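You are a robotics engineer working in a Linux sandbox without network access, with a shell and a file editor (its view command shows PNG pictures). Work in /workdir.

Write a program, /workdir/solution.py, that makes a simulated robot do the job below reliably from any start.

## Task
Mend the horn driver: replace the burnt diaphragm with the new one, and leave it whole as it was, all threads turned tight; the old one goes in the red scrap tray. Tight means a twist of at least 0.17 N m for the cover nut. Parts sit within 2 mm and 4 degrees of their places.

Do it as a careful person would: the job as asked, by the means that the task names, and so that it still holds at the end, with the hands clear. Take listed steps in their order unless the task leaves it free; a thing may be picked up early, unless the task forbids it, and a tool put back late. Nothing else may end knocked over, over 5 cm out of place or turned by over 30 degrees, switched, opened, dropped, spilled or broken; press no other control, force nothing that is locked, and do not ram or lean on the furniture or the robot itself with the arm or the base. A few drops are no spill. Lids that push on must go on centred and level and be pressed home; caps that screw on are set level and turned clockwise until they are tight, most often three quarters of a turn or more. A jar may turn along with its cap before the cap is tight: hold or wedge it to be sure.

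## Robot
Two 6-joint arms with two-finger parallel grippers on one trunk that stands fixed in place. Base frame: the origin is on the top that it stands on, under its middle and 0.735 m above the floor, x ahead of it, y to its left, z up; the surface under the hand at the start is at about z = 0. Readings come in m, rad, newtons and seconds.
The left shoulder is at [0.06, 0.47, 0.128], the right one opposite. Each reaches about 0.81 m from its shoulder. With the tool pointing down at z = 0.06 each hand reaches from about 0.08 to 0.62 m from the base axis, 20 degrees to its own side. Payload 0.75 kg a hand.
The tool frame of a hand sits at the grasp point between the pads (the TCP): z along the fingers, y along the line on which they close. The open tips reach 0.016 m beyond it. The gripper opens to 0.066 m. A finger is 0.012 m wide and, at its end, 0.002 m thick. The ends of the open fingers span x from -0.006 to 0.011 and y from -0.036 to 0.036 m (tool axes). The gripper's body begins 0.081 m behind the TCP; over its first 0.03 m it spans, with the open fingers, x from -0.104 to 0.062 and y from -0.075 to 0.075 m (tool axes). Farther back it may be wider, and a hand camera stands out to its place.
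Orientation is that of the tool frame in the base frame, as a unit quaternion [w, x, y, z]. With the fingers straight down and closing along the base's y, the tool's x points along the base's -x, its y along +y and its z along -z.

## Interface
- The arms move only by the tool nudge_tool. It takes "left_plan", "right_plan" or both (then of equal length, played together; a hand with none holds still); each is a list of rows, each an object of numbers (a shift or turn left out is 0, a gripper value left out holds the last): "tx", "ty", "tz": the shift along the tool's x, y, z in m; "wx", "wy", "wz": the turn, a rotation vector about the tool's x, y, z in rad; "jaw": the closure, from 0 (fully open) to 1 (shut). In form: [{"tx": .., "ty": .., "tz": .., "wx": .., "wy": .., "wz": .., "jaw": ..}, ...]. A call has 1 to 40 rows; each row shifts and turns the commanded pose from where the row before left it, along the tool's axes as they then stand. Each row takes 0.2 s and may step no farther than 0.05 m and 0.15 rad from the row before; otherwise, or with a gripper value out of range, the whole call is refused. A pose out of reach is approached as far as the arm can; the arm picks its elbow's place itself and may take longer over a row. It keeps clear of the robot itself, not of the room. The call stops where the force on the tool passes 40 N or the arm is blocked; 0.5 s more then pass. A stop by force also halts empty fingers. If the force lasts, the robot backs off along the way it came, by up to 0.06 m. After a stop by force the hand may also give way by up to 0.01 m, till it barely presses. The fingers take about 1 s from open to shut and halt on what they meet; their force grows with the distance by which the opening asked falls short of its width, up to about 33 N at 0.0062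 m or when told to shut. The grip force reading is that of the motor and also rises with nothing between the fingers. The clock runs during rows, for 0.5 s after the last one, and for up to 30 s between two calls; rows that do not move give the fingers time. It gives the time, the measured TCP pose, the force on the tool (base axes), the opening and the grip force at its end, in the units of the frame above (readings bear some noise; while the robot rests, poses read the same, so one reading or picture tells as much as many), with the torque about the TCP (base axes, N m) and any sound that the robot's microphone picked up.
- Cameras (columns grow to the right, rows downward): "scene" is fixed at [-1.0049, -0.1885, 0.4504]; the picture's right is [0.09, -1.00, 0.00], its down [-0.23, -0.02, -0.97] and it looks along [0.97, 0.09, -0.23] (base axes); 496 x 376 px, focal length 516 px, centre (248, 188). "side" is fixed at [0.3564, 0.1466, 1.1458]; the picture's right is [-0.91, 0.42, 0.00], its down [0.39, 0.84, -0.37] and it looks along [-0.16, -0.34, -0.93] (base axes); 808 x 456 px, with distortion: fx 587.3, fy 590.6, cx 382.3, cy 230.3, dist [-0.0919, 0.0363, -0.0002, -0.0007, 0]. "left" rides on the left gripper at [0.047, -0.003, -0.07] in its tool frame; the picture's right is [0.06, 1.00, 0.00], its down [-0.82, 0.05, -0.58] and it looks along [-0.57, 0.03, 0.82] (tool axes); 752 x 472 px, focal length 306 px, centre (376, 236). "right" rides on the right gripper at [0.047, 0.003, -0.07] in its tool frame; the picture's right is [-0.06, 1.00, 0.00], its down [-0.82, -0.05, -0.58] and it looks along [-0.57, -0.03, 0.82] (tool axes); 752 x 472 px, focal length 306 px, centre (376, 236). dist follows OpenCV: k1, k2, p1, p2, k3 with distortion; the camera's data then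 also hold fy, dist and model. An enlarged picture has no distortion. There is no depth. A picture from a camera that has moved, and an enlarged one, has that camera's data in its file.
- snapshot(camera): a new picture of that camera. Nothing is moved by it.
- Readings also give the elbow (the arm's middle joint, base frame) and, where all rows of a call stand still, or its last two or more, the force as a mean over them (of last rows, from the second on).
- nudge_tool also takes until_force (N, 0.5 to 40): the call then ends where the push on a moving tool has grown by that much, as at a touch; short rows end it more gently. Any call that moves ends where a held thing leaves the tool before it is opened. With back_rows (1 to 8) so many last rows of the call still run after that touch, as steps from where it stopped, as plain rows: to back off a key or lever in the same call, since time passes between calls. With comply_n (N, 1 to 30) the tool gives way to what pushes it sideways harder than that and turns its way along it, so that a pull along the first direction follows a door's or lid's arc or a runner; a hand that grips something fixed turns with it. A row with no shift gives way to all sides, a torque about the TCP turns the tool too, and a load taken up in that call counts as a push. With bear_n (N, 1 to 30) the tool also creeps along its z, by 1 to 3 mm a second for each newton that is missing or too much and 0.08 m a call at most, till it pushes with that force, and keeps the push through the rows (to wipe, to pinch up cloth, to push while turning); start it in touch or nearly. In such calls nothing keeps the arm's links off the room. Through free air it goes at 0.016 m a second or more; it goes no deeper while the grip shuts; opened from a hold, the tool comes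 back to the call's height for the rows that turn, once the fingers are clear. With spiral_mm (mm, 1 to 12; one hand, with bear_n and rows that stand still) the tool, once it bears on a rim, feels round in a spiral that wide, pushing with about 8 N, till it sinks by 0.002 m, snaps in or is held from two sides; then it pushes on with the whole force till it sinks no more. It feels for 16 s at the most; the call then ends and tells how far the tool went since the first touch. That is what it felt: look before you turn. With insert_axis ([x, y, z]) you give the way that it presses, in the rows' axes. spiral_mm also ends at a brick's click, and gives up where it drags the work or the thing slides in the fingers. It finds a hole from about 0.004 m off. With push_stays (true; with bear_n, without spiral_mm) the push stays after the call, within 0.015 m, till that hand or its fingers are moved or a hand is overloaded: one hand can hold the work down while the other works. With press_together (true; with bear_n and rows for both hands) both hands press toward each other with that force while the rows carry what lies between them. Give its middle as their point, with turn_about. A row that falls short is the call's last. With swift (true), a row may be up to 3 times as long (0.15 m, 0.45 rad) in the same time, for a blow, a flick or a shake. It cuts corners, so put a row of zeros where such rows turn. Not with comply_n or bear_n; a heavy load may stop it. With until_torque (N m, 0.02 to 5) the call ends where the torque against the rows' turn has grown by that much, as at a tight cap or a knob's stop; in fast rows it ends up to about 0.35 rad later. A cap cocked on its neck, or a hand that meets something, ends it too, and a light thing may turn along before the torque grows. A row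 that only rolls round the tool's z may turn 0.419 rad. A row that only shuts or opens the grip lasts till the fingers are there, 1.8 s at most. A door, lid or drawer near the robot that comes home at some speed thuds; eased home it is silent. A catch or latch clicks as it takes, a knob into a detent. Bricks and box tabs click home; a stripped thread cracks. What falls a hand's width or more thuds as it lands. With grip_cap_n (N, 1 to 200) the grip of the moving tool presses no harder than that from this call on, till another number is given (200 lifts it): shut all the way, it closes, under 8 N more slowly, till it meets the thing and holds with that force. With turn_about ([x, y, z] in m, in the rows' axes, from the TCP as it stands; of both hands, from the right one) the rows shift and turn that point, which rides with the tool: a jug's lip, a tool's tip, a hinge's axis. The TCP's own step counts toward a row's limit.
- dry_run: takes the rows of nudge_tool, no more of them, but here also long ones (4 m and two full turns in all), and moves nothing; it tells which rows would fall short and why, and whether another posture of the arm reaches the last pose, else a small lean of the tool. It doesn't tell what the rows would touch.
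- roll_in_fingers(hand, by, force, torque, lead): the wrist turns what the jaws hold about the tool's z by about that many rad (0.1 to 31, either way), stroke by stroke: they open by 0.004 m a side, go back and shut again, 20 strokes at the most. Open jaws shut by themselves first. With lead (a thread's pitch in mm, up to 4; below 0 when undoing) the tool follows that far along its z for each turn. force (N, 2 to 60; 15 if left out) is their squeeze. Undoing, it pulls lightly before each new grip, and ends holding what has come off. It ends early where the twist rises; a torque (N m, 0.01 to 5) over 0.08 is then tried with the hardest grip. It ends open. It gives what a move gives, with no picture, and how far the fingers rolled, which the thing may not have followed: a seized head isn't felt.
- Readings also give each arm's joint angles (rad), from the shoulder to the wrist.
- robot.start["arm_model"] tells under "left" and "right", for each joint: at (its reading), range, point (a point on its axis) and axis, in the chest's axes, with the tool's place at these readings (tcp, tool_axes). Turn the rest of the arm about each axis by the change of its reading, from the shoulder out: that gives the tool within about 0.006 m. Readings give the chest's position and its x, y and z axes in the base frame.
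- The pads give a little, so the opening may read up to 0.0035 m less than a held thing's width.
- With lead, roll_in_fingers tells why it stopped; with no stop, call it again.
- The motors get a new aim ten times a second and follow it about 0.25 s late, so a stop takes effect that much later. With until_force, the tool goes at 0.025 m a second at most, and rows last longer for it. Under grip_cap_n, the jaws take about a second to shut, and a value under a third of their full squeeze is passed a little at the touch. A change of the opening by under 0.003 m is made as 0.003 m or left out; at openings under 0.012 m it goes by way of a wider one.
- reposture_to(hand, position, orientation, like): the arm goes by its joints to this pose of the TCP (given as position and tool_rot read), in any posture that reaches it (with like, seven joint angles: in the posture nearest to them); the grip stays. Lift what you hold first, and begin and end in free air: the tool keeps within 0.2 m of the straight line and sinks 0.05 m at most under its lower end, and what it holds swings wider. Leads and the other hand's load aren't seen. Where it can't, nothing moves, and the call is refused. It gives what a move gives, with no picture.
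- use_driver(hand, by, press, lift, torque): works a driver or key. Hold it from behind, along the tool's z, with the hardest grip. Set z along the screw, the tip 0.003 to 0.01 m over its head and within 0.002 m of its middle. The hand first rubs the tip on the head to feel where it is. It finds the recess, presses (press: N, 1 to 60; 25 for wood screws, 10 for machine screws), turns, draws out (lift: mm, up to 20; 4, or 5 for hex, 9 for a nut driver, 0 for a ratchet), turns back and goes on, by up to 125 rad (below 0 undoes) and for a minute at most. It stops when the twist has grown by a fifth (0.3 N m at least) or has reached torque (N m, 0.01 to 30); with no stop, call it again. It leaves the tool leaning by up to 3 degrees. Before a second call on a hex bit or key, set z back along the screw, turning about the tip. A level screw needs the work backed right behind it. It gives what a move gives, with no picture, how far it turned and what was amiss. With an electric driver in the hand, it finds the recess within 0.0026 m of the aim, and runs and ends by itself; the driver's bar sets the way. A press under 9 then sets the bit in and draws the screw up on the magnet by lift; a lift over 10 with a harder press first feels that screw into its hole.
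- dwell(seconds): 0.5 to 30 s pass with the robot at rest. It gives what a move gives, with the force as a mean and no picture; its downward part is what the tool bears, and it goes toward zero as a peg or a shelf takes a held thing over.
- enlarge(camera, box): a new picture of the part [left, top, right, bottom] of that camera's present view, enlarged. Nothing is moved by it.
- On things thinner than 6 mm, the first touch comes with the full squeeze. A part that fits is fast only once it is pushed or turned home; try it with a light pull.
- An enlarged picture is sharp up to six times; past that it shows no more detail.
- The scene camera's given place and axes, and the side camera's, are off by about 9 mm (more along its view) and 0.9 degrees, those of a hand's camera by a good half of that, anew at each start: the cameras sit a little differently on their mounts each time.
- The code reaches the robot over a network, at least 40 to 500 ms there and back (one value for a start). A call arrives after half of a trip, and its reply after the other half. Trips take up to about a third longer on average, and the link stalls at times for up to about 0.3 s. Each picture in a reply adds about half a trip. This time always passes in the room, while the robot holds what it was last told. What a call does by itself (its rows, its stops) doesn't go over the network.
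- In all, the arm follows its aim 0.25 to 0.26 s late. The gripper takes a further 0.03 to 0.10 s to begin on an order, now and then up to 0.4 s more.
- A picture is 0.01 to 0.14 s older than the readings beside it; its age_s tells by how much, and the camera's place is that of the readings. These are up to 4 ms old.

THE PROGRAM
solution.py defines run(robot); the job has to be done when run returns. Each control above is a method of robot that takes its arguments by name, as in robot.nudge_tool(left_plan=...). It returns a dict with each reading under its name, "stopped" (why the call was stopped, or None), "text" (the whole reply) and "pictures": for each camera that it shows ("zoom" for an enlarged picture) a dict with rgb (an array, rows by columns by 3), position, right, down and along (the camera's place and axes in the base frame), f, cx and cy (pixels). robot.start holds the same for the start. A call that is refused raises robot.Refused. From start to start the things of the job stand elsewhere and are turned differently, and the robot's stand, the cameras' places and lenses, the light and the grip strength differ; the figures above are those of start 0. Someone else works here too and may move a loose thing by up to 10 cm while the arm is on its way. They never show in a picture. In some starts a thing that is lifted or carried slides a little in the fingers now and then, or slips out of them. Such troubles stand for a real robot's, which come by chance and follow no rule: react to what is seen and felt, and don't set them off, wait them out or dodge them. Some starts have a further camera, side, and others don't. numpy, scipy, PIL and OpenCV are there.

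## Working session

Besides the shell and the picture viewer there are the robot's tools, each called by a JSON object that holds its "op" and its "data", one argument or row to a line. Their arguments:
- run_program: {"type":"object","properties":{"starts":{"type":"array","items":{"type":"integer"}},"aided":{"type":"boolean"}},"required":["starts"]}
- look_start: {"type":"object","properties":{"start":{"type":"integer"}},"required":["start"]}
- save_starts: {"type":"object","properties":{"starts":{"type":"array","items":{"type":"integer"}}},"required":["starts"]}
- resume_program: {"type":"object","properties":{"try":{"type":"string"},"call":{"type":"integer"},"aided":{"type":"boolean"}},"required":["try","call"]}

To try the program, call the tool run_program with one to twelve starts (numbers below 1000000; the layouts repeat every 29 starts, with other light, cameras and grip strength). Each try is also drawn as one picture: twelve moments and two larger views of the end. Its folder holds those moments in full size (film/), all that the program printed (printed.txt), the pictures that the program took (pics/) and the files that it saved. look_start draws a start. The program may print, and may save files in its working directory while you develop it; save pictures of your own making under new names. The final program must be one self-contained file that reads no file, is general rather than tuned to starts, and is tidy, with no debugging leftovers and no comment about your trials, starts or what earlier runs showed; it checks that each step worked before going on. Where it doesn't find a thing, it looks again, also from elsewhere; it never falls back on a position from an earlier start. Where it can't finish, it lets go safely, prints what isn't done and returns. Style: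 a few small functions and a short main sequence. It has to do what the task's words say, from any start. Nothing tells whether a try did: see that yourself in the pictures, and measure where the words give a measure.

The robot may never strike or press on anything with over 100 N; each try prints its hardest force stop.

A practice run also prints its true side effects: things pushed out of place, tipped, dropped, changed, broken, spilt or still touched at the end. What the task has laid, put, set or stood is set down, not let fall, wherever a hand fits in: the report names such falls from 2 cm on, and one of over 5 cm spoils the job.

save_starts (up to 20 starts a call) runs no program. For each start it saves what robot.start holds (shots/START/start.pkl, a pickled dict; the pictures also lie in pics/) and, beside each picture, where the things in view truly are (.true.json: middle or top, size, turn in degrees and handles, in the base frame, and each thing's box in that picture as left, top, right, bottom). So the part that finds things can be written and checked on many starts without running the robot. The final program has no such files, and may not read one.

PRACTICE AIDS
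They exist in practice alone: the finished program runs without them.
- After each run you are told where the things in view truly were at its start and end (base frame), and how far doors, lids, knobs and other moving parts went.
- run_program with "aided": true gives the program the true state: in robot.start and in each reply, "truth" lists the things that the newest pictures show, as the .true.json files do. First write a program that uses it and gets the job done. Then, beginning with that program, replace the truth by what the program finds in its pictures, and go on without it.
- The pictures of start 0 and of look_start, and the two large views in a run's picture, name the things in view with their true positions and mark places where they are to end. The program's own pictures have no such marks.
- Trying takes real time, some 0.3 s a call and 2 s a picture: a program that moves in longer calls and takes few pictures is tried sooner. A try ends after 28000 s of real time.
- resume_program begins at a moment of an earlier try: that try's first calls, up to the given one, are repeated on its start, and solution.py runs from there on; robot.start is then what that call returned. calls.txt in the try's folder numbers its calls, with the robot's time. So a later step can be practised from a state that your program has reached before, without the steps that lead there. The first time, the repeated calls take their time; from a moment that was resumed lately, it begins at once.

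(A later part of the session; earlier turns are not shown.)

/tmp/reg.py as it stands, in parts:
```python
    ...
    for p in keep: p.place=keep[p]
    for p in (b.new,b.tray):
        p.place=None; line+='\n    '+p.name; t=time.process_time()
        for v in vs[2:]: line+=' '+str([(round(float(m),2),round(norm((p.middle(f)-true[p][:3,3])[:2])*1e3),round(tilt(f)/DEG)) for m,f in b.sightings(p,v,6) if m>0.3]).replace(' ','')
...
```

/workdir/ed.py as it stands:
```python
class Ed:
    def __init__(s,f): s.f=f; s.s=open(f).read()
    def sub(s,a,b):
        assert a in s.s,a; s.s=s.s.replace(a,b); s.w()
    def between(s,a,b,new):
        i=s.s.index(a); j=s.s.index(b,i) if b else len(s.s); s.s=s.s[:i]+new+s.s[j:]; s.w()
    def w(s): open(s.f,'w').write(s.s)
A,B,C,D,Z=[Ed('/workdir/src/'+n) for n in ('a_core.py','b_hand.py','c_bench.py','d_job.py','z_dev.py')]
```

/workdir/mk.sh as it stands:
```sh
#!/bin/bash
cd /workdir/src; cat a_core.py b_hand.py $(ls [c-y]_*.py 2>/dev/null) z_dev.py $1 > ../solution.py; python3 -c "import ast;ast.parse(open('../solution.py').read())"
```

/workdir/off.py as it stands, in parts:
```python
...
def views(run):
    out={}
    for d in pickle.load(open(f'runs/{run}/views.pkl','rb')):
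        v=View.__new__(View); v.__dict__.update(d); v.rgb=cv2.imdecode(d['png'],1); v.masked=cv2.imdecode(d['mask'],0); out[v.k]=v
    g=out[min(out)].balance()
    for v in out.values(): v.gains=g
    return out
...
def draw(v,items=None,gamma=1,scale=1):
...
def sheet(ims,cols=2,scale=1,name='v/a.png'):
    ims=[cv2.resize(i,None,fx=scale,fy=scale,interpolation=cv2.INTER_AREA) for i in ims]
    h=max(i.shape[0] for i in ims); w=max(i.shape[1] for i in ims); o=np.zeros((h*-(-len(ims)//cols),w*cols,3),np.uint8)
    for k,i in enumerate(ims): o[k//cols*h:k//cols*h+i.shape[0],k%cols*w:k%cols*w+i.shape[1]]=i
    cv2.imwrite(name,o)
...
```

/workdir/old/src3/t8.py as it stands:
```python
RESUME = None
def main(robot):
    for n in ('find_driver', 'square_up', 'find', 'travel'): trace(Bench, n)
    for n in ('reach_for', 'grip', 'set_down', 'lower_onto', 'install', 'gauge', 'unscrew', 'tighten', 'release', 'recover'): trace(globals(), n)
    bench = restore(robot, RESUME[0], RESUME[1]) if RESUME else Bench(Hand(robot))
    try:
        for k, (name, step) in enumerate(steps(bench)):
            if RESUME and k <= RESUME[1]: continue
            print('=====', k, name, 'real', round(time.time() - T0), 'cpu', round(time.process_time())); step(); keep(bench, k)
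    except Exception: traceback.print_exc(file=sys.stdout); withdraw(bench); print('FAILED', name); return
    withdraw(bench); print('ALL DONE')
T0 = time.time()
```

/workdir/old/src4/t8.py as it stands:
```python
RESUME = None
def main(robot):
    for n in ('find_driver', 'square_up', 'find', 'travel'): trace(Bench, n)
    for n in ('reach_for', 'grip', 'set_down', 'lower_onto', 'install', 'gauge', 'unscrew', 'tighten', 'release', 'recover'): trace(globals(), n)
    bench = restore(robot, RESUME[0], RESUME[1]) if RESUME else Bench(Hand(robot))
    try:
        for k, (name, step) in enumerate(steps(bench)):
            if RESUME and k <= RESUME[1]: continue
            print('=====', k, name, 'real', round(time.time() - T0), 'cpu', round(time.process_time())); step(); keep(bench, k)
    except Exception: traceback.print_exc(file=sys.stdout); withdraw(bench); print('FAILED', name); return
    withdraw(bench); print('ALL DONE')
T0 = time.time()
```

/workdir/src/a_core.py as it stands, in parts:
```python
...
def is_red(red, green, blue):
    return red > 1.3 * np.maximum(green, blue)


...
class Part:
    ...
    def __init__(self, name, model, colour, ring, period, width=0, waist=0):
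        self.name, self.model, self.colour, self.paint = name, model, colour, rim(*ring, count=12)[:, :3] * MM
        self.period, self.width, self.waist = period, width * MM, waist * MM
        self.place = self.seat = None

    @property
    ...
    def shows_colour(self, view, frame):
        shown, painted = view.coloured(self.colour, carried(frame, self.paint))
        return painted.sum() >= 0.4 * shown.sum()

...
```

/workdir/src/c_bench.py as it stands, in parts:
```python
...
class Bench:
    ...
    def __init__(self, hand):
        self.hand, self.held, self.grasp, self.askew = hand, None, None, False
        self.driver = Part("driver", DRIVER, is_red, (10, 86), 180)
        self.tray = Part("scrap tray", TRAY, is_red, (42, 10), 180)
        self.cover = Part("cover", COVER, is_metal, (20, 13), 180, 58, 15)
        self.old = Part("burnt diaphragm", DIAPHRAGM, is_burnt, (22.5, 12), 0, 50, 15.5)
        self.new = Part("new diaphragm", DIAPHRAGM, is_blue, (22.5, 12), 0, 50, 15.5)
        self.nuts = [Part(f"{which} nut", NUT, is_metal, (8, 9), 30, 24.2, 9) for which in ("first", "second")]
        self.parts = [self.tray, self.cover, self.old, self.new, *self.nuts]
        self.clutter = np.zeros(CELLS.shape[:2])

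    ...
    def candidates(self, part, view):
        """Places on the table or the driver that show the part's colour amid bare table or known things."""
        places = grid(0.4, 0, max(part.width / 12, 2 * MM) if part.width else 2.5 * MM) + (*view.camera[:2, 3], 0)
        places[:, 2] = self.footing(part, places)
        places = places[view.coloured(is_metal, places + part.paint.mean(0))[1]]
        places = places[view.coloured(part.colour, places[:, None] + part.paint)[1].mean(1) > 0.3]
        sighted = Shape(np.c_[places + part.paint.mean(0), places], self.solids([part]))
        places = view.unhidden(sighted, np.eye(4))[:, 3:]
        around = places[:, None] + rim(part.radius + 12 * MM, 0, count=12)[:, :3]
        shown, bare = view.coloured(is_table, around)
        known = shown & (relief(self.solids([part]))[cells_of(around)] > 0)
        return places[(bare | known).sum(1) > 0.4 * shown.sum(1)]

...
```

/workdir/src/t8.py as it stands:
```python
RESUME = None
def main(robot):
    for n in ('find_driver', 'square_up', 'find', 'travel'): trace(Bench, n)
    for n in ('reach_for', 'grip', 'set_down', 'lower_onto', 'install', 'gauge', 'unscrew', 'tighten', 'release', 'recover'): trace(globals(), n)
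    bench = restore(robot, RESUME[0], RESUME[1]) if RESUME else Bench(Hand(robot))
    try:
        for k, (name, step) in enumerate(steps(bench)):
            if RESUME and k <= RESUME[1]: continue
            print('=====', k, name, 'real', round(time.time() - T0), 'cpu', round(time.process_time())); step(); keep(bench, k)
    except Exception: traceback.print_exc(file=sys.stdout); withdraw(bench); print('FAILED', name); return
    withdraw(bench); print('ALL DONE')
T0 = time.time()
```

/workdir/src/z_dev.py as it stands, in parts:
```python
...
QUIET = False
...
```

```bash
cd /workdir && export OMP_NUM_THREADS=1 && cat > /tmp/e6.py <<'E'
from ed import *
A.sub('return red > 1.3 * np.maximum(green, blue)','return red > 1.17 * np.maximum(green, blue)')
A.sub('''        self.place = self.seat = None
''','''        self.coat = 0.35 if width else 0.85               # the least share of the ring that shows the colour
        self.place = self.seat = None
''')
A.sub('painted.sum() >= 0.4 * shown.sum()','painted.sum() >= self.coat * shown.sum()')
C.sub('[1].mean(1) > 0.3]','[1].mean(1) > part.coat - 0.05]')
C.sub('is_red, (42, 10), 180)','is_red, (51, 28), 180)')
E
PYTHONPATH=. python3 /tmp/e6.py; python3 - <<'E'
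s=open('/tmp/reg.py').read()
s=s.replace("for p in (b.new,b.tray):\n","for p in (b.tray,):\n")
open('/tmp/reg2.py','w').write(s)
E
(timeout 560 python3 /tmp/reg2.py 022_start{11,16,14,9,12,13,15} 021_start{31,41,52} > /tmp/r1.txt 2>&1 & timeout 560 python3 /tmp/reg2.py 022_start{20,8,17,19,21} 021_start{63,74,85,96,107} > /tmp/r2.txt 2>&1; wait; cat /tmp/r1.txt /tmp/r2.txt); ./mk.sh t8.py
```

```text
022_start11 driver [(0.84, 6), (0.18, 157), (0.05, 370)] 6s
    scrap tray [] [(0.85,0,1)] [] [] [(0.85,4,1)] [] 3s
022_start16 driver [(0.93, 26), (0.24, 220), (0.0, 341)] 7s
    scrap tray [] [(0.46,2,1)] [] [(0.55,3,2)] [(0.95,1,1)] [] 4s
022_start14 driver [(0.85, 1), (0.23, 205), (0.0, 182)] 6s
    scrap tray [] [] [] [] [(1.0,10,1)] [] 3s
022_start9 driver [(0.86, 22), (0.17, 144), (0.0, 188)] 6s
    scrap tray [] [] [] [] [(1.0,9,1)] [] 3s
022_start12 driver [(0.82, 12), (0.25, 203), (0.0, 365)] 7s
    scrap tray [] [] [] [] [(0.98,9,1)] [] 3s
022_start13 driver [(0.87, 7), (0.13, 163), (0.0, 396)] 6s
    scrap tray [(0.46,3,1)] [(0.86,0,1)] [] [] [(0.85,3,1)] [] 4s
022_start15 driver [(0.92, 5), (0.24, 200), (0.0, 232)] 7s
    scrap tray [(0.47,2,1)] [(0.85,0,1)] [] [] [(1.0,1,1)] [] 3s
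021_start31 driver [(0.85, 23), (0.26, 221), (0.0, 323)] 8s
    scrap tray [] [(0.49,0,0)] [] [(0.48,3,4)] [(0.87,2,1)] [] 4s
021_start41 driver [(0.87, 11), (0.25, 209), (0.0, 363)] 7s
    scrap tray [] [] [] [(0.53,2,1)] [(0.98,1,1)] [] 3s
021_start52 driver [(0.68, 17), (0.22, 223), (0.23, 170)] 7s
    scrap tray [] [] [] [(0.62,3,1)] [(0.9,2,1)] [] 3s
022_start20 driver [(0.89, 23), (0.23, 214), (0.0, 366)] 7s
    scrap tray [] [(0.62,3,2)] [] [] [(1.0,10,1)] [] 3s
022_start8 driver [(0.88, 15), (0.21, 139), (0.0, 113)] 6s
    scrap tray [(0.45,7,1)] [] [] [] [(1.0,7,1)] [] 3s
022_start17 driver [(0.85, 7), (0.17, 181), (0.17, 148)] 7s
    scrap tray [] [(0.63,0,1)] [] [] [(1.0,0,1)] [] 3s
022_start19 driver [(0.89, 23), (0.12, 126)] 4s
    scrap tray [] [(0.63,4,2)] [] [] [(1.0,9,0)] [] 3s
022_start21 driver [(0.93, 16), (0.19, 156), (0.0, 276)] 7s
    scrap tray [(0.47,3,1)] [(0.98,9,4)] [] [] [(1.0,1,1)] [] 4s
021_start63 driver [(0.83, 17), (0.25, 228), (0.2, 170)] 8s
    scrap tray [(0.47,3,2)] [(1.0,0,0)] [] [] [(1.0,2,1)] [(0.49,3,1)] 5s
021_start74 driver [(0.92, 30), (0.25, 229), (0.0, 435)] 6s
    scrap tray [] [] [] [(0.56,0,1)] [(1.0,9,1)] [] 4s
021_start85 driver [(0.9, 13), (0.13, 145)] 5s
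    scrap tray [] [(0.73,4,1)] [] [] [(0.81,2,1)] [] 3s
021_start96 driver [(0.86, 26), (0.2, 141), (0.0, 182)] 7s
    scrap tray [] [(0.69,4,2)] [] [] [(0.84,2,1)] [] 3s
021_start107 driver [(0.85, 23), (0.2, 211), (0.0, 288)] 8s
    scrap tray [] [(0.51,31,6)] [] [(0.47,26,6)] [(1.0,7,1)] [] 4s
```

{"op": "run_program", "data": {
  "starts": [4,12,74,107,200,201,202,203,204,205,206,207],
  "aided": true
}}

```text
start 4: the program ran to its end; ended at 974 s after 598 calls; force stops 0; side effects: none; picture: runs/024_start4/film.png
truly, at the start (base frame, m): new diaphragm middle [0.02, -0.187, 0.011], turned -57.0 degrees; back cover middle [0.145, -0.074, 0.073], turned -45.0 degrees; cover nut middle [0.114, -0.043, 0.072], turned -45.0 degrees; cover nut middle [0.176, -0.105, 0.072], turned -45.0 degrees; red scrap tray top [0.293, -0.237, 0.004], turned -45.0 degrees; red scrap tray middle [0.293, -0.237, 0.015], turned -45.0 degrees; leaflet middle [0.29, 0.098, 0.133], turned -52.0 degrees
truly, at the end (base frame, m): new diaphragm middle [0.145, -0.074, 0.064], turned -144.0 degrees; back cover middle [0.145, -0.073, 0.073], turned -45.0 degrees; cover nut middle [0.114, -0.043, 0.072], turned 74.0 degrees; cover nut middle [0.176, -0.105, 0.072], turned 99.0 degrees; burnt diaphragm middle [0.29, -0.238, 0.015], turned -136.0 degrees; red scrap tray top [0.293, -0.237, 0.004], turned -45.0 degrees; leaflet middle [0.29, 0.098, 0.133], turned -52.0 degrees; red scrap tray middle [0.293, -0.237, 0.015], turned -45.0 degrees
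===== 8 tighten the second nut real 1060 cpu 62
ALL DONE

start 12: the program ran to its end; ended at 929 s after 549 calls; force stops 0; side effects: none; picture: runs/024_start12/film.png
truly, at the start (base frame, m): new diaphragm middle [0.044, -0.125, 0.011], turned -153.0 degrees; back cover middle [0.145, -0.074, 0.073], turned -45.0 degrees; cover nut middle [0.114, -0.043, 0.072], turned -45.0 degrees; cover nut middle [0.176, -0.105, 0.072], turned -45.0 degrees; red scrap tray top [0.293, -0.237, 0.004], turned -45.0 degrees; red scrap tray middle [0.293, -0.237, 0.015], turned -45.0 degrees; leaflet middle [0.398, 0.01, 0.133], turned -33.0 degrees
truly, at the end (base frame, m): new diaphragm middle [0.145, -0.074, 0.064], turned 125.0 degrees; back cover middle [0.145, -0.075, 0.073], turned -44.0 degrees; cover nut middle [0.114, -0.043, 0.072], turned -16.0 degrees; cover nut middle [0.176, -0.105, 0.072], turned -136.0 degrees; burnt diaphragm middle [0.291, -0.234, 0.015], turned -135.0 degrees; red scrap tray top [0.294, -0.237, 0.004], turned -45.0 degrees; red scrap tray middle [0.294, -0.237, 0.015], turned -45.0 degrees; leaflet middle [0.398, 0.01, 0.133], turned -33.0 degrees
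===== 8 tighten the second nut real 1104 cpu 53
ALL DONE

start 74: the program ran to its end; ended at 2307 s after 991 calls; force stops 0; side effects: none; picture: runs/024_start74/film.png
truly, at the start (base frame, m): new diaphragm middle [0.095, -0.182, 0.011], turned 78.0 degrees; back cover middle [0.145, -0.074, 0.073], turned -45.0 degrees; cover nut middle [0.114, -0.043, 0.072], turned -45.0 degrees; cover nut middle [0.176, -0.105, 0.072], turned -45.0 degrees; red scrap tray top [0.293, -0.237, 0.004], turned -45.0 degrees; red scrap tray middle [0.293, -0.237, 0.015], turned -45.0 degrees
truly, at the end (base frame, m): new diaphragm middle [0.145, -0.074, 0.064], turned -10.0 degrees; back cover middle [0.145, -0.074, 0.073], turned -45.0 degrees; cover nut middle [0.114, -0.043, 0.072], turned -20.0 degrees; cover nut middle [0.104, -0.132, 0.012], turned 101.0 degrees; burnt diaphragm middle [0.289, -0.239, 0.015], turned -135.0 degrees; red scrap tray top [0.294, -0.237, 0.004], turned -45.0 degrees; red scrap tray middle [0.294, -0.237, 0.015], turned -45.0 degrees
  ! 508 stopped in row 5 (right hand): the held thing left the tool; the commanded pose is now the measured one  [-0.9, -1.1, -0.9] 0.0
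508 travel RAISED Slipped('the part slipped out') t 1053.7 [ 164.94 -211.44  125.4 ] yaw -68 lean 0 F [-0.9, -1.1, -0.9] gap 0.0
508 lower_onto RAISED Slipped('the part slipped out') t 1053.7 [ 164.94 -211.44  125.4 ] yaw -68 lean 0 F [-0.9, -1.1, -0.9] gap 0.0
the part slipped out
990 reach_for RAISED Trouble('the second nut cannot be reached') t 2286.2 [   1.22 -159.31  308.83] yaw 11 lean 1 F [2.1, -4.7, -5.4] gap 0.0659
===== 8 tighten the second nut real 1369 cpu 63
FAILED tighten the second nut

start 107: the program ran to its end; ended at 988 s after 563 calls; force stops 0; side effects: none; picture: runs/024_start107/film.png
truly, at the start (base frame, m): new diaphragm middle [0.072, -0.187, 0.011], turned 132.0 degrees; back cover middle [0.145, -0.074, 0.073], turned -45.0 degrees; cover nut middle [0.114, -0.043, 0.072], turned -45.0 degrees; cover nut middle [0.176, -0.105, 0.072], turned -45.0 degrees; red scrap tray top [0.293, -0.237, 0.004], turned -45.0 degrees; red scrap tray middle [0.293, -0.237, 0.015], turned -45.0 degrees
truly, at the end (base frame, m): new diaphragm middle [0.145, -0.074, 0.064], turned 37.0 degrees; back cover middle [0.145, -0.074, 0.073], turned -45.0 degrees; cover nut middle [0.114, -0.043, 0.072], turned -85.0 degrees; cover nut middle [0.176, -0.105, 0.072], turned -101.0 degrees; burnt diaphragm middle [0.294, -0.24, 0.015], turned -136.0 degrees; red scrap tray top [0.293, -0.237, 0.004], turned -45.0 degrees; red scrap tray middle [0.293, -0.237, 0.015], turned -45.0 degrees; leaflet middle [0.38, 0.04, 0.133], turned -43.0 degrees
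  ! 79 stopped in row 3 (right hand): the held thing left the tool; the commanded pose is now the measured one  [-0.2, -1.7, 0.1] 0.0
79 travel RAISED Slipped('the part slipped out') t 188.0 [106.85 -28.53 139.08] yaw -15 lean 2 F [-0.2, -1.7, 0.1] gap 0.0
79 set_down RAISED Slipped('the part slipped out') t 188.0 [106.85 -28.53 139.08] yaw -15 lean 2 F [-0.2, -1.7, 0.1] gap 0.0
the part slipped out
===== 8 tighten the second nut real 1113 cpu 74
ALL DONE

start 200: the program ran to its end; ended at 1008 s after 560 calls; force stops 0; side effects: none; picture: runs/024_start200/film.png
truly, at the start (base frame, m): new diaphragm middle [0.357, -0.153, 0.011], turned 130.0 degrees; back cover middle [0.216, -0.145, 0.073], turned -45.0 degrees; cover nut middle [0.185, -0.114, 0.072], turned -45.0 degrees; cover nut middle [0.247, -0.176, 0.072], turned -45.0 degrees; red scrap tray top [0.364, -0.308, 0.004], turned -45.0 degrees; red scrap tray middle [0.364, -0.308, 0.015], turned -45.0 degrees
truly, at the end (base frame, m): new diaphragm middle [0.216, -0.144, 0.064], turned -122.0 degrees; back cover middle [0.216, -0.145, 0.073], turned -45.0 degrees; cover nut middle [0.185, -0.114, 0.072], turned 167.0 degrees; cover nut middle [0.247, -0.176, 0.072], turned -139.0 degrees; burnt diaphragm middle [0.366, -0.307, 0.015], turned -134.0 degrees; red scrap tray top [0.365, -0.307, 0.004], turned -45.0 degrees; red scrap tray middle [0.365, -0.307, 0.015], turned -45.0 degrees; leaflet middle [0.4, 0.039, 0.133], turned -47.0 degrees
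===== 8 tighten the second nut real 1128 cpu 67
ALL DONE

start 201: the program ran to its end; ended at 1002 s after 568 calls; force stops 0; side effects: none; picture: runs/024_start201/film.png
truly, at the start (base frame, m): new diaphragm middle [0.078, -0.175, 0.011], turned -63.0 degrees; back cover middle [0.216, -0.145, 0.073], turned -45.0 degrees; cover nut middle [0.185, -0.114, 0.072], turned -45.0 degrees; cover nut middle [0.247, -0.176, 0.072], turned -45.0 degrees; red scrap tray top [0.364, -0.308, 0.004], turned -45.0 degrees; red scrap tray middle [0.364, -0.308, 0.015], turned -45.0 degrees
truly, at the end (base frame, m): new diaphragm middle [0.216, -0.145, 0.064], turned -153.0 degrees; back cover middle [0.216, -0.145, 0.073], turned -45.0 degrees; cover nut middle [0.185, -0.114, 0.072], turned 74.0 degrees; cover nut middle [0.247, -0.176, 0.072], turned 102.0 degrees; burnt diaphragm middle [0.367, -0.305, 0.015], turned -134.0 degrees; red scrap tray top [0.364, -0.308, 0.004], turned -45.0 degrees; red scrap tray middle [0.364, -0.308, 0.015], turned -45.0 degrees; leaflet middle [0.323, 0.056, 0.133], turned -61.0 degrees
===== 8 tighten the second nut real 1160 cpu 55
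ALL DONE

start 202: the program ran to its end; ended at 561 s after 276 calls; force stops 0; side effects: none; picture: runs/024_start202/film.png
truly, at the start (base frame, m): new diaphragm middle [0.071, -0.238, 0.011], turned -2.0 degrees; back cover middle [0.145, -0.074, 0.073], turned -45.0 degrees; cover nut middle [0.114, -0.043, 0.072], turned -45.0 degrees; cover nut middle [0.176, -0.105, 0.072], turned -45.0 degrees; red scrap tray top [0.293, -0.237, 0.004], turned -45.0 degrees; red scrap tray middle [0.293, -0.237, 0.015], turned -45.0 degrees; leaflet middle [0.399, 0.01, 0.133], turned -44.0 degrees
truly, at the end (base frame, m): new diaphragm middle [0.145, -0.074, 0.064], turned -91.0 degrees; back cover middle [0.068, -0.261, 0.013], turned -45.0 degrees; cover nut middle [0.037, -0.161, 0.007], turned 16.0 degrees; cover nut middle [0.157, -0.213, 0.007], turned 21.0 degrees; burnt diaphragm middle [0.293, -0.238, 0.015], turned -135.0 degrees; red scrap tray top [0.294, -0.237, 0.004], turned -45.0 degrees; red scrap tray middle [0.294, -0.237, 0.015], turned -45.0 degrees; leaflet middle [0.399, 0.01, 0.133], turned -44.0 degrees
264 lower_onto RAISED Trouble('the driver is not to be seen under the hand') t 540.1 [141.94 -70.22 108.83] yaw -44 lean 4 F [0.8, 4.7, -2.6] gap 0.05
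264 install RAISED Trouble('the driver is not to be seen under the hand') t 540.1 [141.94 -70.22 108.83] yaw -44 lean 4 F [0.8, 4.7, -2.6] gap 0.0571
===== 6 put the cover on real 804 cpu 45
FAILED put the cover on

start 203: the program ran to its end; ended at 1096 s after 645 calls; force stops 0; side effects: none; picture: runs/024_start203/film.png
truly, at the start (base frame, m): new diaphragm middle [0.043, -0.093, 0.011], turned -90.0 degrees; back cover middle [0.216, -0.145, 0.073], turned -45.0 degrees; cover nut middle [0.185, -0.114, 0.072], turned -45.0 degrees; cover nut middle [0.247, -0.176, 0.072], turned -45.0 degrees; red scrap tray top [0.364, -0.308, 0.004], turned -45.0 degrees; red scrap tray middle [0.364, -0.308, 0.015], turned -45.0 degrees
truly, at the end (base frame, m): new diaphragm middle [0.215, -0.145, 0.064], turned -121.0 degrees; back cover middle [0.216, -0.145, 0.073], turned -45.0 degrees; cover nut middle [0.185, -0.114, 0.072], turned 14.0 degrees; cover nut middle [0.247, -0.176, 0.072], turned -103.0 degrees; burnt diaphragm middle [0.369, -0.302, 0.015], turned -135.0 degrees; red scrap tray top [0.364, -0.308, 0.004], turned -45.0 degrees; leaflet middle [0.405, 0.004, 0.133], turned -39.0 degrees; red scrap tray middle [0.364, -0.308, 0.015], turned -45.0 degrees
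the new diaphragm sits askew in the fingers
===== 8 tighten the second nut real 1199 cpu 65
ALL DONE

start 204: the program ran to its end; ended at 959 s after 582 calls; force stops 0; side effects: none; picture: runs/024_start204/film.png
truly, at the start (base frame, m): new diaphragm middle [0.077, -0.173, 0.011], turned 44.0 degrees; back cover middle [0.216, -0.145, 0.073], turned -45.0 degrees; cover nut middle [0.185, -0.114, 0.072], turned -45.0 degrees; cover nut middle [0.247, -0.176, 0.072], turned -45.0 degrees; red scrap tray top [0.364, -0.308, 0.004], turned -45.0 degrees; red scrap tray middle [0.364, -0.308, 0.015], turned -45.0 degrees
truly, at the end (base frame, m): new diaphragm middle [0.216, -0.145, 0.064], turned -46.0 degrees; back cover middle [0.216, -0.144, 0.073], turned -45.0 degrees; cover nut middle [0.185, -0.114, 0.072], turned 14.0 degrees; cover nut middle [0.247, -0.176, 0.072], turned 125.0 degrees; burnt diaphragm middle [0.367, -0.307, 0.015], turned -136.0 degrees; red scrap tray top [0.364, -0.308, 0.004], turned -45.0 degrees; leaflet middle [0.411, -0.016, 0.133], turned -53.0 degrees; red scrap tray middle [0.364, -0.308, 0.015], turned -45.0 degrees
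===== 8 tighten the second nut real 1031 cpu 54
ALL DONE

start 205: the program ran to its end; ended at 965 s after 589 calls; force stops 0; side effects: none; picture: runs/024_start205/film.png
truly, at the start (base frame, m): new diaphragm middle [0.096, -0.213, 0.011], turned 26.0 degrees; back cover middle [0.145, -0.074, 0.073], turned -45.0 degrees; cover nut middle [0.114, -0.043, 0.072], turned -45.0 degrees; cover nut middle [0.176, -0.105, 0.072], turned -45.0 degrees; red scrap tray top [0.293, -0.237, 0.004], turned -45.0 degrees; red scrap tray middle [0.293, -0.237, 0.015], turned -45.0 degrees
truly, at the end (base frame, m): new diaphragm middle [0.145, -0.075, 0.064], turned -57.0 degrees; back cover middle [0.145, -0.074, 0.073], turned -45.0 degrees; cover nut middle [0.114, -0.043, 0.072], turned 74.0 degrees; cover nut middle [0.176, -0.105, 0.072], turned -61.0 degrees; burnt diaphragm middle [0.293, -0.243, 0.015], turned -136.0 degrees; red scrap tray top [0.293, -0.237, 0.004], turned -45.0 degrees; leaflet middle [0.363, 0.055, 0.133], turned -49.0 degrees; red scrap tray middle [0.293, -0.237, 0.015], turned -45.0 degrees
===== 8 tighten the second nut real 1081 cpu 56
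ALL DONE

start 206: the program ran to its end; ended at 1070 s after 598 calls; force stops 0; side effects: none; picture: runs/024_start206/film.png
truly, at the start (base frame, m): new diaphragm middle [0.054, -0.098, 0.011], turned 47.0 degrees; back cover middle [0.216, -0.145, 0.073], turned -45.0 degrees; cover nut middle [0.185, -0.114, 0.072], turned -45.0 degrees; cover nut middle [0.247, -0.176, 0.072], turned -45.0 degrees; red scrap tray top [0.364, -0.308, 0.004], turned -45.0 degrees; red scrap tray middle [0.364, -0.308, 0.015], turned -45.0 degrees
truly, at the end (base frame, m): new diaphragm middle [0.216, -0.144, 0.064], turned 58.0 degrees; back cover middle [0.216, -0.144, 0.073], turned -45.0 degrees; cover nut middle [0.185, -0.114, 0.072], turned 4.0 degrees; cover nut middle [0.247, -0.176, 0.072], turned -57.0 degrees; burnt diaphragm middle [0.363, -0.309, 0.015], turned -135.0 degrees; red scrap tray top [0.364, -0.308, 0.004], turned -45.0 degrees; leaflet middle [0.406, 0.0, 0.133], turned -46.0 degrees; red scrap tray middle [0.364, -0.308, 0.015], turned -45.0 degrees
===== 8 tighten the second nut real 1130 cpu 59
ALL DONE

start 207: the program ran to its end; ended at 1099 s after 579 calls; force stops 0; side effects: none; picture: runs/024_start207/film.png
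truly, at the start (base frame, m): new diaphragm middle [0.02, -0.187, 0.011], turned -57.0 degrees; back cover middle [0.145, -0.074, 0.073], turned -45.0 degrees; cover nut middle [0.114, -0.043, 0.072], turned -45.0 degrees; cover nut middle [0.176, -0.105, 0.072], turned -45.0 degrees; red scrap tray top [0.293, -0.237, 0.004], turned -45.0 degrees; red scrap tray middle [0.293, -0.237, 0.015], turned -45.0 degrees; leaflet middle [0.29, 0.098, 0.133], turned -52.0 degrees
truly, at the end (base frame, m): new diaphragm middle [0.145, -0.074, 0.064], turned -145.0 degrees; back cover middle [0.145, -0.074, 0.073], turned -45.0 degrees; cover nut middle [0.114, -0.043, 0.072], turned 165.0 degrees; cover nut middle [0.176, -0.105, 0.072], turned -147.0 degrees; burnt diaphragm middle [0.291, -0.237, 0.015], turned -135.0 degrees; red scrap tray top [0.294, -0.237, 0.004], turned -45.0 degrees; leaflet middle [0.29, 0.098, 0.133], turned -52.0 degrees; red scrap tray middle [0.294, -0.237, 0.015], turned -45.0 degrees
===== 8 tighten the second nut real 1223 cpu 68
ALL DONE
```

```bash
cd /workdir && grep -n "=====" runs/024_start202/trace.txt | tail -2; awk '/===== 6/,0' runs/024_start202/trace.txt | cut -c1-170 | head -50; cat /tmp/sv.py
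```

```text
146:===== 6 put the cover on real 804 cpu 45
164:    print('=====', k, name, 'real', round(time.time() - T0), 'cpu', round(time.process_time())); step(); keep(bench, k)
===== 6 put the cover on real 804 cpu 45
247 travel  t 520.7 [ -55.08 -199.78   63.96] yaw -45 lean 0 F [-0.7, 0.7, 2.4] gap 0.0658
    248 sees COVER 15 0.81 [-0.13  0.44  0.48] mm [-0.19  0.41 -0.28] deg at [ -55.38 -199.3     0.3 ]
    250 sees COVER 5 0.77 [ 0.33 -0.24 -0.39] mm [-0.01 -0.04  0.03] deg at [ -55.05 -199.54   -0.09]
    253 sees COVER 4 0.81 [ 0.27 -0.17 -0.12] mm [-0.01 -0.01  0.42] deg at [ -54.78 -199.71   -0.21]
253 reach_for cover t 525.9 [ -54.38 -199.78   26.46] yaw -45 lean 1 F [-1.6, 4.4, -0.9] gap 0.0658
254 grip cover t 527.9 [ -54.68 -199.88   26.66] yaw -45 lean 1 F [-0.3, 2.0, -0.5] gap 0.0571
    256 check_grasp COVER 4 0.8 [ 0.03 -0.04  0.03] mm [ 0.11 -0.24 -0.28] deg at [ -53.44 -202.45   17.22]
260 travel  t 536.5 [141.62 -69.88 114.86] yaw -44 lean 0 F [0.4, 0.8, 1.3] gap 0.0571
    261 check_grasp COVER 4 0.81 [ 0.06 -0.15 -0.12] mm [-0.28 -0.08 -0.36] deg at [141.45 -70.3   87.9 ]
    261 sight_driver BODY 4 0.48 [-1.62  1.48  0.29] mm [-0.04  0.23  0.05] deg at [141.06 -69.1    0.29]
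    264 check_grasp COVER 4 0.77 [-0.04  0.07  0.04] mm [0.13 0.05 0.  ] deg at [142.24 -68.76  81.95]
    264 sight_driver BODY 4 0.51 [-0.8   1.34 -0.35] mm [ 0.19 -0.03  0.01] deg at [141.89 -69.24  -0.35]
    264 sight_driver BODY 24 0.51 [-0.74  1.46 -0.42] mm [ 0.39 -0.12  0.23] deg at [141.95 -69.12  -0.42]
264 lower_onto RAISED Trouble('the driver is not to be seen under the hand') t 540.1 [141.94 -70.22 108.83] yaw -44 lean 4 F [0.8, 4.7, -2.6] gap 0.0571
264 install RAISED Trouble('the driver is not to be seen under the hand') t 540.1 [141.94 -70.22 108.83] yaw -44 lean 4 F [0.8, 4.7, -2.6] gap 0.0571
Traceback (most recent call last):
  File "solution.py", line 1396, in main
    print('=====', k, name, 'real', round(time.time() - T0), 'cpu', round(time.process_time())); step(); keep(bench, k)
                                                                                                 ~~~~^^
  File "solution.py", line 1260, in move
    return deliver(bench)
  File "solution.py", line 1362, in g
    try: out = f(*a, **k)
               ~^^^^^^^^^
  File "solution.py", line 1130, in install
    lower_onto(bench, facing(bench, spot, yaw), lead_in)
    ~~~~~~~~~~^^^^^^^^^^^^^^^^^^^^^^^^^^^^^^^^^^^^^^^^^^
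  File "solution.py", line 1362, in g
    try: out = f(*a, **k)
               ~^^^^^^^^^
  File "solution.py", line 1119, in lower_onto
    if sink(bench, place, lead_in):
       ~~~~^^^^^^^^^^^^^^^^^^^^^^^
  File "solution.py", line 1097, in sink
    sight_load(bench)
    ~~~~~~~~~~^^^^^^^
  File "solution.py", line 1088, in sight_load
    bench.look()
    ~~~~~~~~~~^^
  File "solution.py", line 735, in look
    raise Trouble("the driver is not to be seen under the hand")
<run_path>.Trouble: the driver is not to be seen under the hand
269 travel  t 547.8 [  65.44 -256.22   56.83] yaw -44 lean 1 F [0.3, 2.0, 2.3] gap 0.0571
    270 check_grasp COVER 4 0.77 [-0.04  0.1   0.09] mm [ 0.12 -0.01  0.27] deg at [  65.59 -256.08   30.  ]
273 release  t 555.6 [  65.14 -256.32   26.83] yaw -44 lean 0 F [-0.4, -2.1, 0.3] gap 0.066
    275 sees COVER 10 0.86 [-0.29 -0.83 -0.14] mm [ 0.09 -0.3  -0.68] deg at [  64.89 -257.28   -0.15]
275 set_down  t 557.7 [  63.44 -263.52   58.93] yaw -44 lean 1 F [0.3, -0.5, -3.3] gap 0.066
FAILED put the cover on
exec(open('off.py').read()); QUIET=True
V=views(sys.argv[1]); ks=[int(a) for a in sys.argv[3:]]
sheet([draw(V[min(V,key=lambda x:abs(x-k))],gamma=0.8) for k in ks],int(sys.argv[2]),1.9/int(sys.argv[2]) if int(sys.argv[2])>1 else 1)
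```

```bash
cd /workdir && awk '/the part slipped/,0' runs/024_start74/trace.txt | cut -c1-150 | grep -v "travel" | head -90
```

```text
508 lower_onto RAISED Slipped('the part slipped out') t 1053.7 [ 164.94 -211.44  125.4 ] yaw -68 lean 0 F [-0.9, -1.1, -0.9] gap 0.0
the part slipped out
    510 sees NUT 15 0.09 [ 19.17 -14.84   3.5 ] mm [  0.08  -0.22 -15.04] deg at [ 183.13 -228.43    3.79]
    sighting 513 second nut 0.43 tilt 91 [159, -157, 13]
    sighting 513 second nut 0.42 tilt 92 [159, -157, 11]
    sighting 526 second nut 0.43 tilt 95 [282, -283, 7]
    sighting 538 second nut 0.67 tilt 90 [105, -133, 10]
    sighting 538 second nut 0.55 tilt 69 [142, -154, 17]
    sighting 550 second nut 0.49 tilt 128 [201, -131, 0]
    sighting 550 second nut 0.46 tilt 78 [159, -157, 11]
    sighting 550 second nut 0.47 tilt 137 [227, -74, 6]
    sighting 550 second nut 0.51 tilt 135 [172, -112, 67]
    sighting 550 second nut 0.41 tilt 137 [228, -73, 5]
563 find second nut t 1177.1 [ 191.94 -273.01  181.27] yaw 112 lean 1 F [-1.1, -3.3, -3.3] gap 0.0659
563 recover second nut t 1177.1 [ 191.94 -273.01  181.27] yaw 112 lean 1 F [-1.1, -3.3, -3.3] gap 0.0659
    571 sees NUT 15 0.41 [-3.02 16.7   4.94] mm [6.02 2.55 1.62] deg at [  95.41 -117.86   15.02]
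    sighting 575 second nut 0.41 tilt 89 [122, -89, 118]
    sighting 575 second nut 0.52 tilt 128 [172, -106, 67]
    sighting 575 second nut 0.51 tilt 42 [170, -67, 98]
    sighting 575 second nut 0.41 tilt 88 [122, -89, 118]
    sighting 600 second nut 0.53 tilt 137 [163, -118, 84]
    sighting 600 second nut 0.74 tilt 91 [109, -133, 12]
604 find second nut t 1271.7 [  47.37 -208.79  178.08] yaw 71 lean 1 F [0.6, -3.4, -2.0] gap 0.0659
    611 sees NUT 15 0.77 [-7.47 11.32  3.63] mm [5.76 1.46 2.18] deg at [ 107.87 -120.75   15.33]
    sighting 615 second nut 0.49 tilt 1 [120, -90, 112]
    sighting 615 second nut 0.41 tilt 82 [183, -33, 80]
    sighting 615 second nut 0.49 tilt 1 [120, -90, 112]
    sighting 627 second nut 0.53 tilt 57 [67, -74, 11]
    sighting 639 second nut 0.59 tilt 43 [178, -104, 59]
    sighting 639 second nut 0.61 tilt 42 [169, -113, 71]
    sighting 651 second nut 0.45 tilt 80 [160, -157, 15]
    sighting 662 second nut 0.42 tilt 22 [157, -82, 116]
    sighting 662 second nut 0.42 tilt 91 [162, -152, 13]
    sighting 674 second nut 0.43 tilt 30 [183, -104, 68]
    sighting 674 second nut 0.43 tilt 90 [162, -148, 15]
    sighting 674 second nut 0.47 tilt 90 [177, -102, 89]
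    sighting 674 second nut 0.44 tilt 98 [86, -80, 54]
    sighting 674 second nut 0.41 tilt 99 [105, -126, 20]
    sighting 686 second nut 0.41 tilt 120 [168, -108, 72]
    sighting 697 second nut 0.44 tilt 26 [207, -126, -2]
710 find second nut t 1556.3 [ 117.91 -191.19  310.71] yaw 131 lean 1 F [-0.4, -3.3, -4.6] gap 0.0659
    717 sees NUT 15 0.25 [11.71  6.45 -2.18] mm [-3.26 -6.19 -5.88] deg at [ 177.3  -109.79   64.1 ]
    sighting 720 second nut 0.45 tilt 44 [207, -126, -4]
    sighting 720 second nut 0.41 tilt 83 [224, -81, 7]
    sighting 732 second nut 0.65 tilt 95 [110, -130, 10]
    sighting 744 second nut 0.49 tilt 17 [207, -129, -2]
    sighting 744 second nut 0.49 tilt 73 [163, -155, 14]
    sighting 756 second nut 0.48 tilt 73 [166, -151, 13]
    sighting 756 second nut 0.47 tilt 91 [231, -71, 17]
    sighting 756 second nut 0.46 tilt 89 [108, -59, 87]
    sighting 768 second nut 0.5 tilt 52 [207, -122, 16]
    sighting 768 second nut 0.47 tilt 90 [256, -9, -2]
    sighting 768 second nut 0.48 tilt 90 [235, 7, -3]
    sighting 768 second nut 0.45 tilt 77 [229, -69, 9]
    sighting 780 second nut 0.53 tilt 87 [151, 5, 26]
794 find second nut t 1771.5 [111.06 -83.89 180.03] yaw -14 lean 1 F [-0.8, -6.6, -1.7] gap 0.0659
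    801 sees NUT 15 0.78 [-7.89  9.63  6.55] mm [0.19 2.73 2.35] deg at [ 108.47 -119.08   17.17]
    sighting 805 second nut 0.42 tilt 89 [122, -88, 118]
    sighting 805 second nut 0.46 tilt 27 [92, -16, 1]
    sighting 805 second nut 0.48 tilt 1 [120, -89, 112]
    sighting 805 second nut 0.49 tilt 110 [70, -76, 16]
    sighting 817 second nut 0.41 tilt 100 [170, -47, 96]
    sighting 817 second nut 0.46 tilt 140 [131, -47, 105]
    sighting 829 second nut 0.53 tilt 40 [169, -112, 71]
    sighting 829 second nut 0.58 tilt 133 [164, -119, 65]
    sighting 829 second nut 0.45 tilt 113 [69, -73, 18]
    sighting 841 second nut 0.41 tilt 55 [228, -71, 1]
    sighting 841 second nut 0.43 tilt 81 [160, -157, 18]
    sighting 852 second nut 0.43 tilt 22 [157, -84, 115]
    sighting 852 second nut 0.43 tilt 88 [176, -108, 85]
    sighting 852 second nut 0.43 tilt 91 [161, -154, 11]
    sighting 852 second nut 0.43 tilt 90 [113, -140, 13]
    sighting 864 second nut 0.44 tilt 89 [176, -106, 85]
    sighting 864 second nut 0.45 tilt 91 [162, -151, 19]
    sighting 864 second nut 0.41 tilt 76 [111, -135, 28]
    sighting 864 second nut 0.48 tilt 98 [93, -86, 72]
    sighting 864 second nut 0.45 tilt 87 [181, -100, 85]
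    sighting 876 second nut 0.49 tilt 60 [165, -110, 72]
    sighting 876 second nut 0.43 tilt 130 [277, -216, 18]
    sighting 876 second nut 0.41 tilt 99 [203, -128, 6]
    sighting 887 second nut 0.43 tilt 94 [203, -123, 8]
    sighting 900 second nut 0.75 tilt 89 [109, -133, 15]
905 find second nut t 2060.2 [ 117.16 -187.04  309.24] yaw 130 lean 1 F [-1.2, -3.9, -4.1] gap 0.0659
    913 sees NUT 15 0.77 [-7.56 13.3   0.89] mm [ 0.12 -0.71  2.38] deg at [ 108.   -118.72   15.73]
    sighting 917 second nut 0.46 tilt 41 [163, -72, 104]
    sighting 929 second nut 0.43 tilt 140 [140, -44, 99]
    sighting 929 second nut 0.4 tilt 60 [152, -146, 12]
    sighting 941 second nut 0.57 tilt 40 [169, -113, 71]
    sighting 941 second nut 0.63 tilt 89 [108, -131, 4]
    sighting 941 second nut 0.64 tilt 43 [177, -106, 61]
```

```bash
cd /workdir && export OMP_NUM_THREADS=1 && cat > /tmp/a.py <<'E'
exec(open('off.py').read()); QUIET=True
V=views('024_start202'); W=views('024_start74')
sheet([draw(V[261],gamma=0.8),draw(V[264],gamma=0.8)]+[draw(W[k],gamma=0.8) for k in (571,611,801,913)],2)
E
python3 /tmp/a.py; sed -n '/905 find/,/917/p' runs/024_start74/trace.txt | cut -c1-170; sed -n '/563 find/,/575/p' runs/024_start74/trace.txt | cut -c1-170
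```

```text
905 find second nut t 2060.2 [ 117.16 -187.04  309.24] yaw 130 lean 1 F [-1.2, -3.9, -4.1] gap 0.0659
912 travel  t 2095.4 [  70.26 -141.64   49.94] yaw 13 lean 47 F [1.4, -3.8, 0.9] gap 0.0359
    913 sees NUT 15 0.77 [-7.56 13.3   0.89] mm [ 0.12 -0.71  2.38] deg at [ 108.   -118.72   15.73]
    sighting 917 second nut 0.46 tilt 41 [163, -72, 104]
563 find second nut t 1177.1 [ 191.94 -273.01  181.27] yaw 112 lean 1 F [-1.1, -3.3, -3.3] gap 0.0659
563 recover second nut t 1177.1 [ 191.94 -273.01  181.27] yaw 112 lean 1 F [-1.1, -3.3, -3.3] gap 0.0659
570 travel  t 1201.0 [  73.34 -139.51   44.47] yaw 11 lean 47 F [2.4, -3.8, 0.5] gap 0.0359
    571 sees NUT 15 0.41 [-3.02 16.7   4.94] mm [6.02 2.55 1.62] deg at [  95.41 -117.86   15.02]
    sighting 575 second nut 0.41 tilt 89 [122, -89, 118]
```

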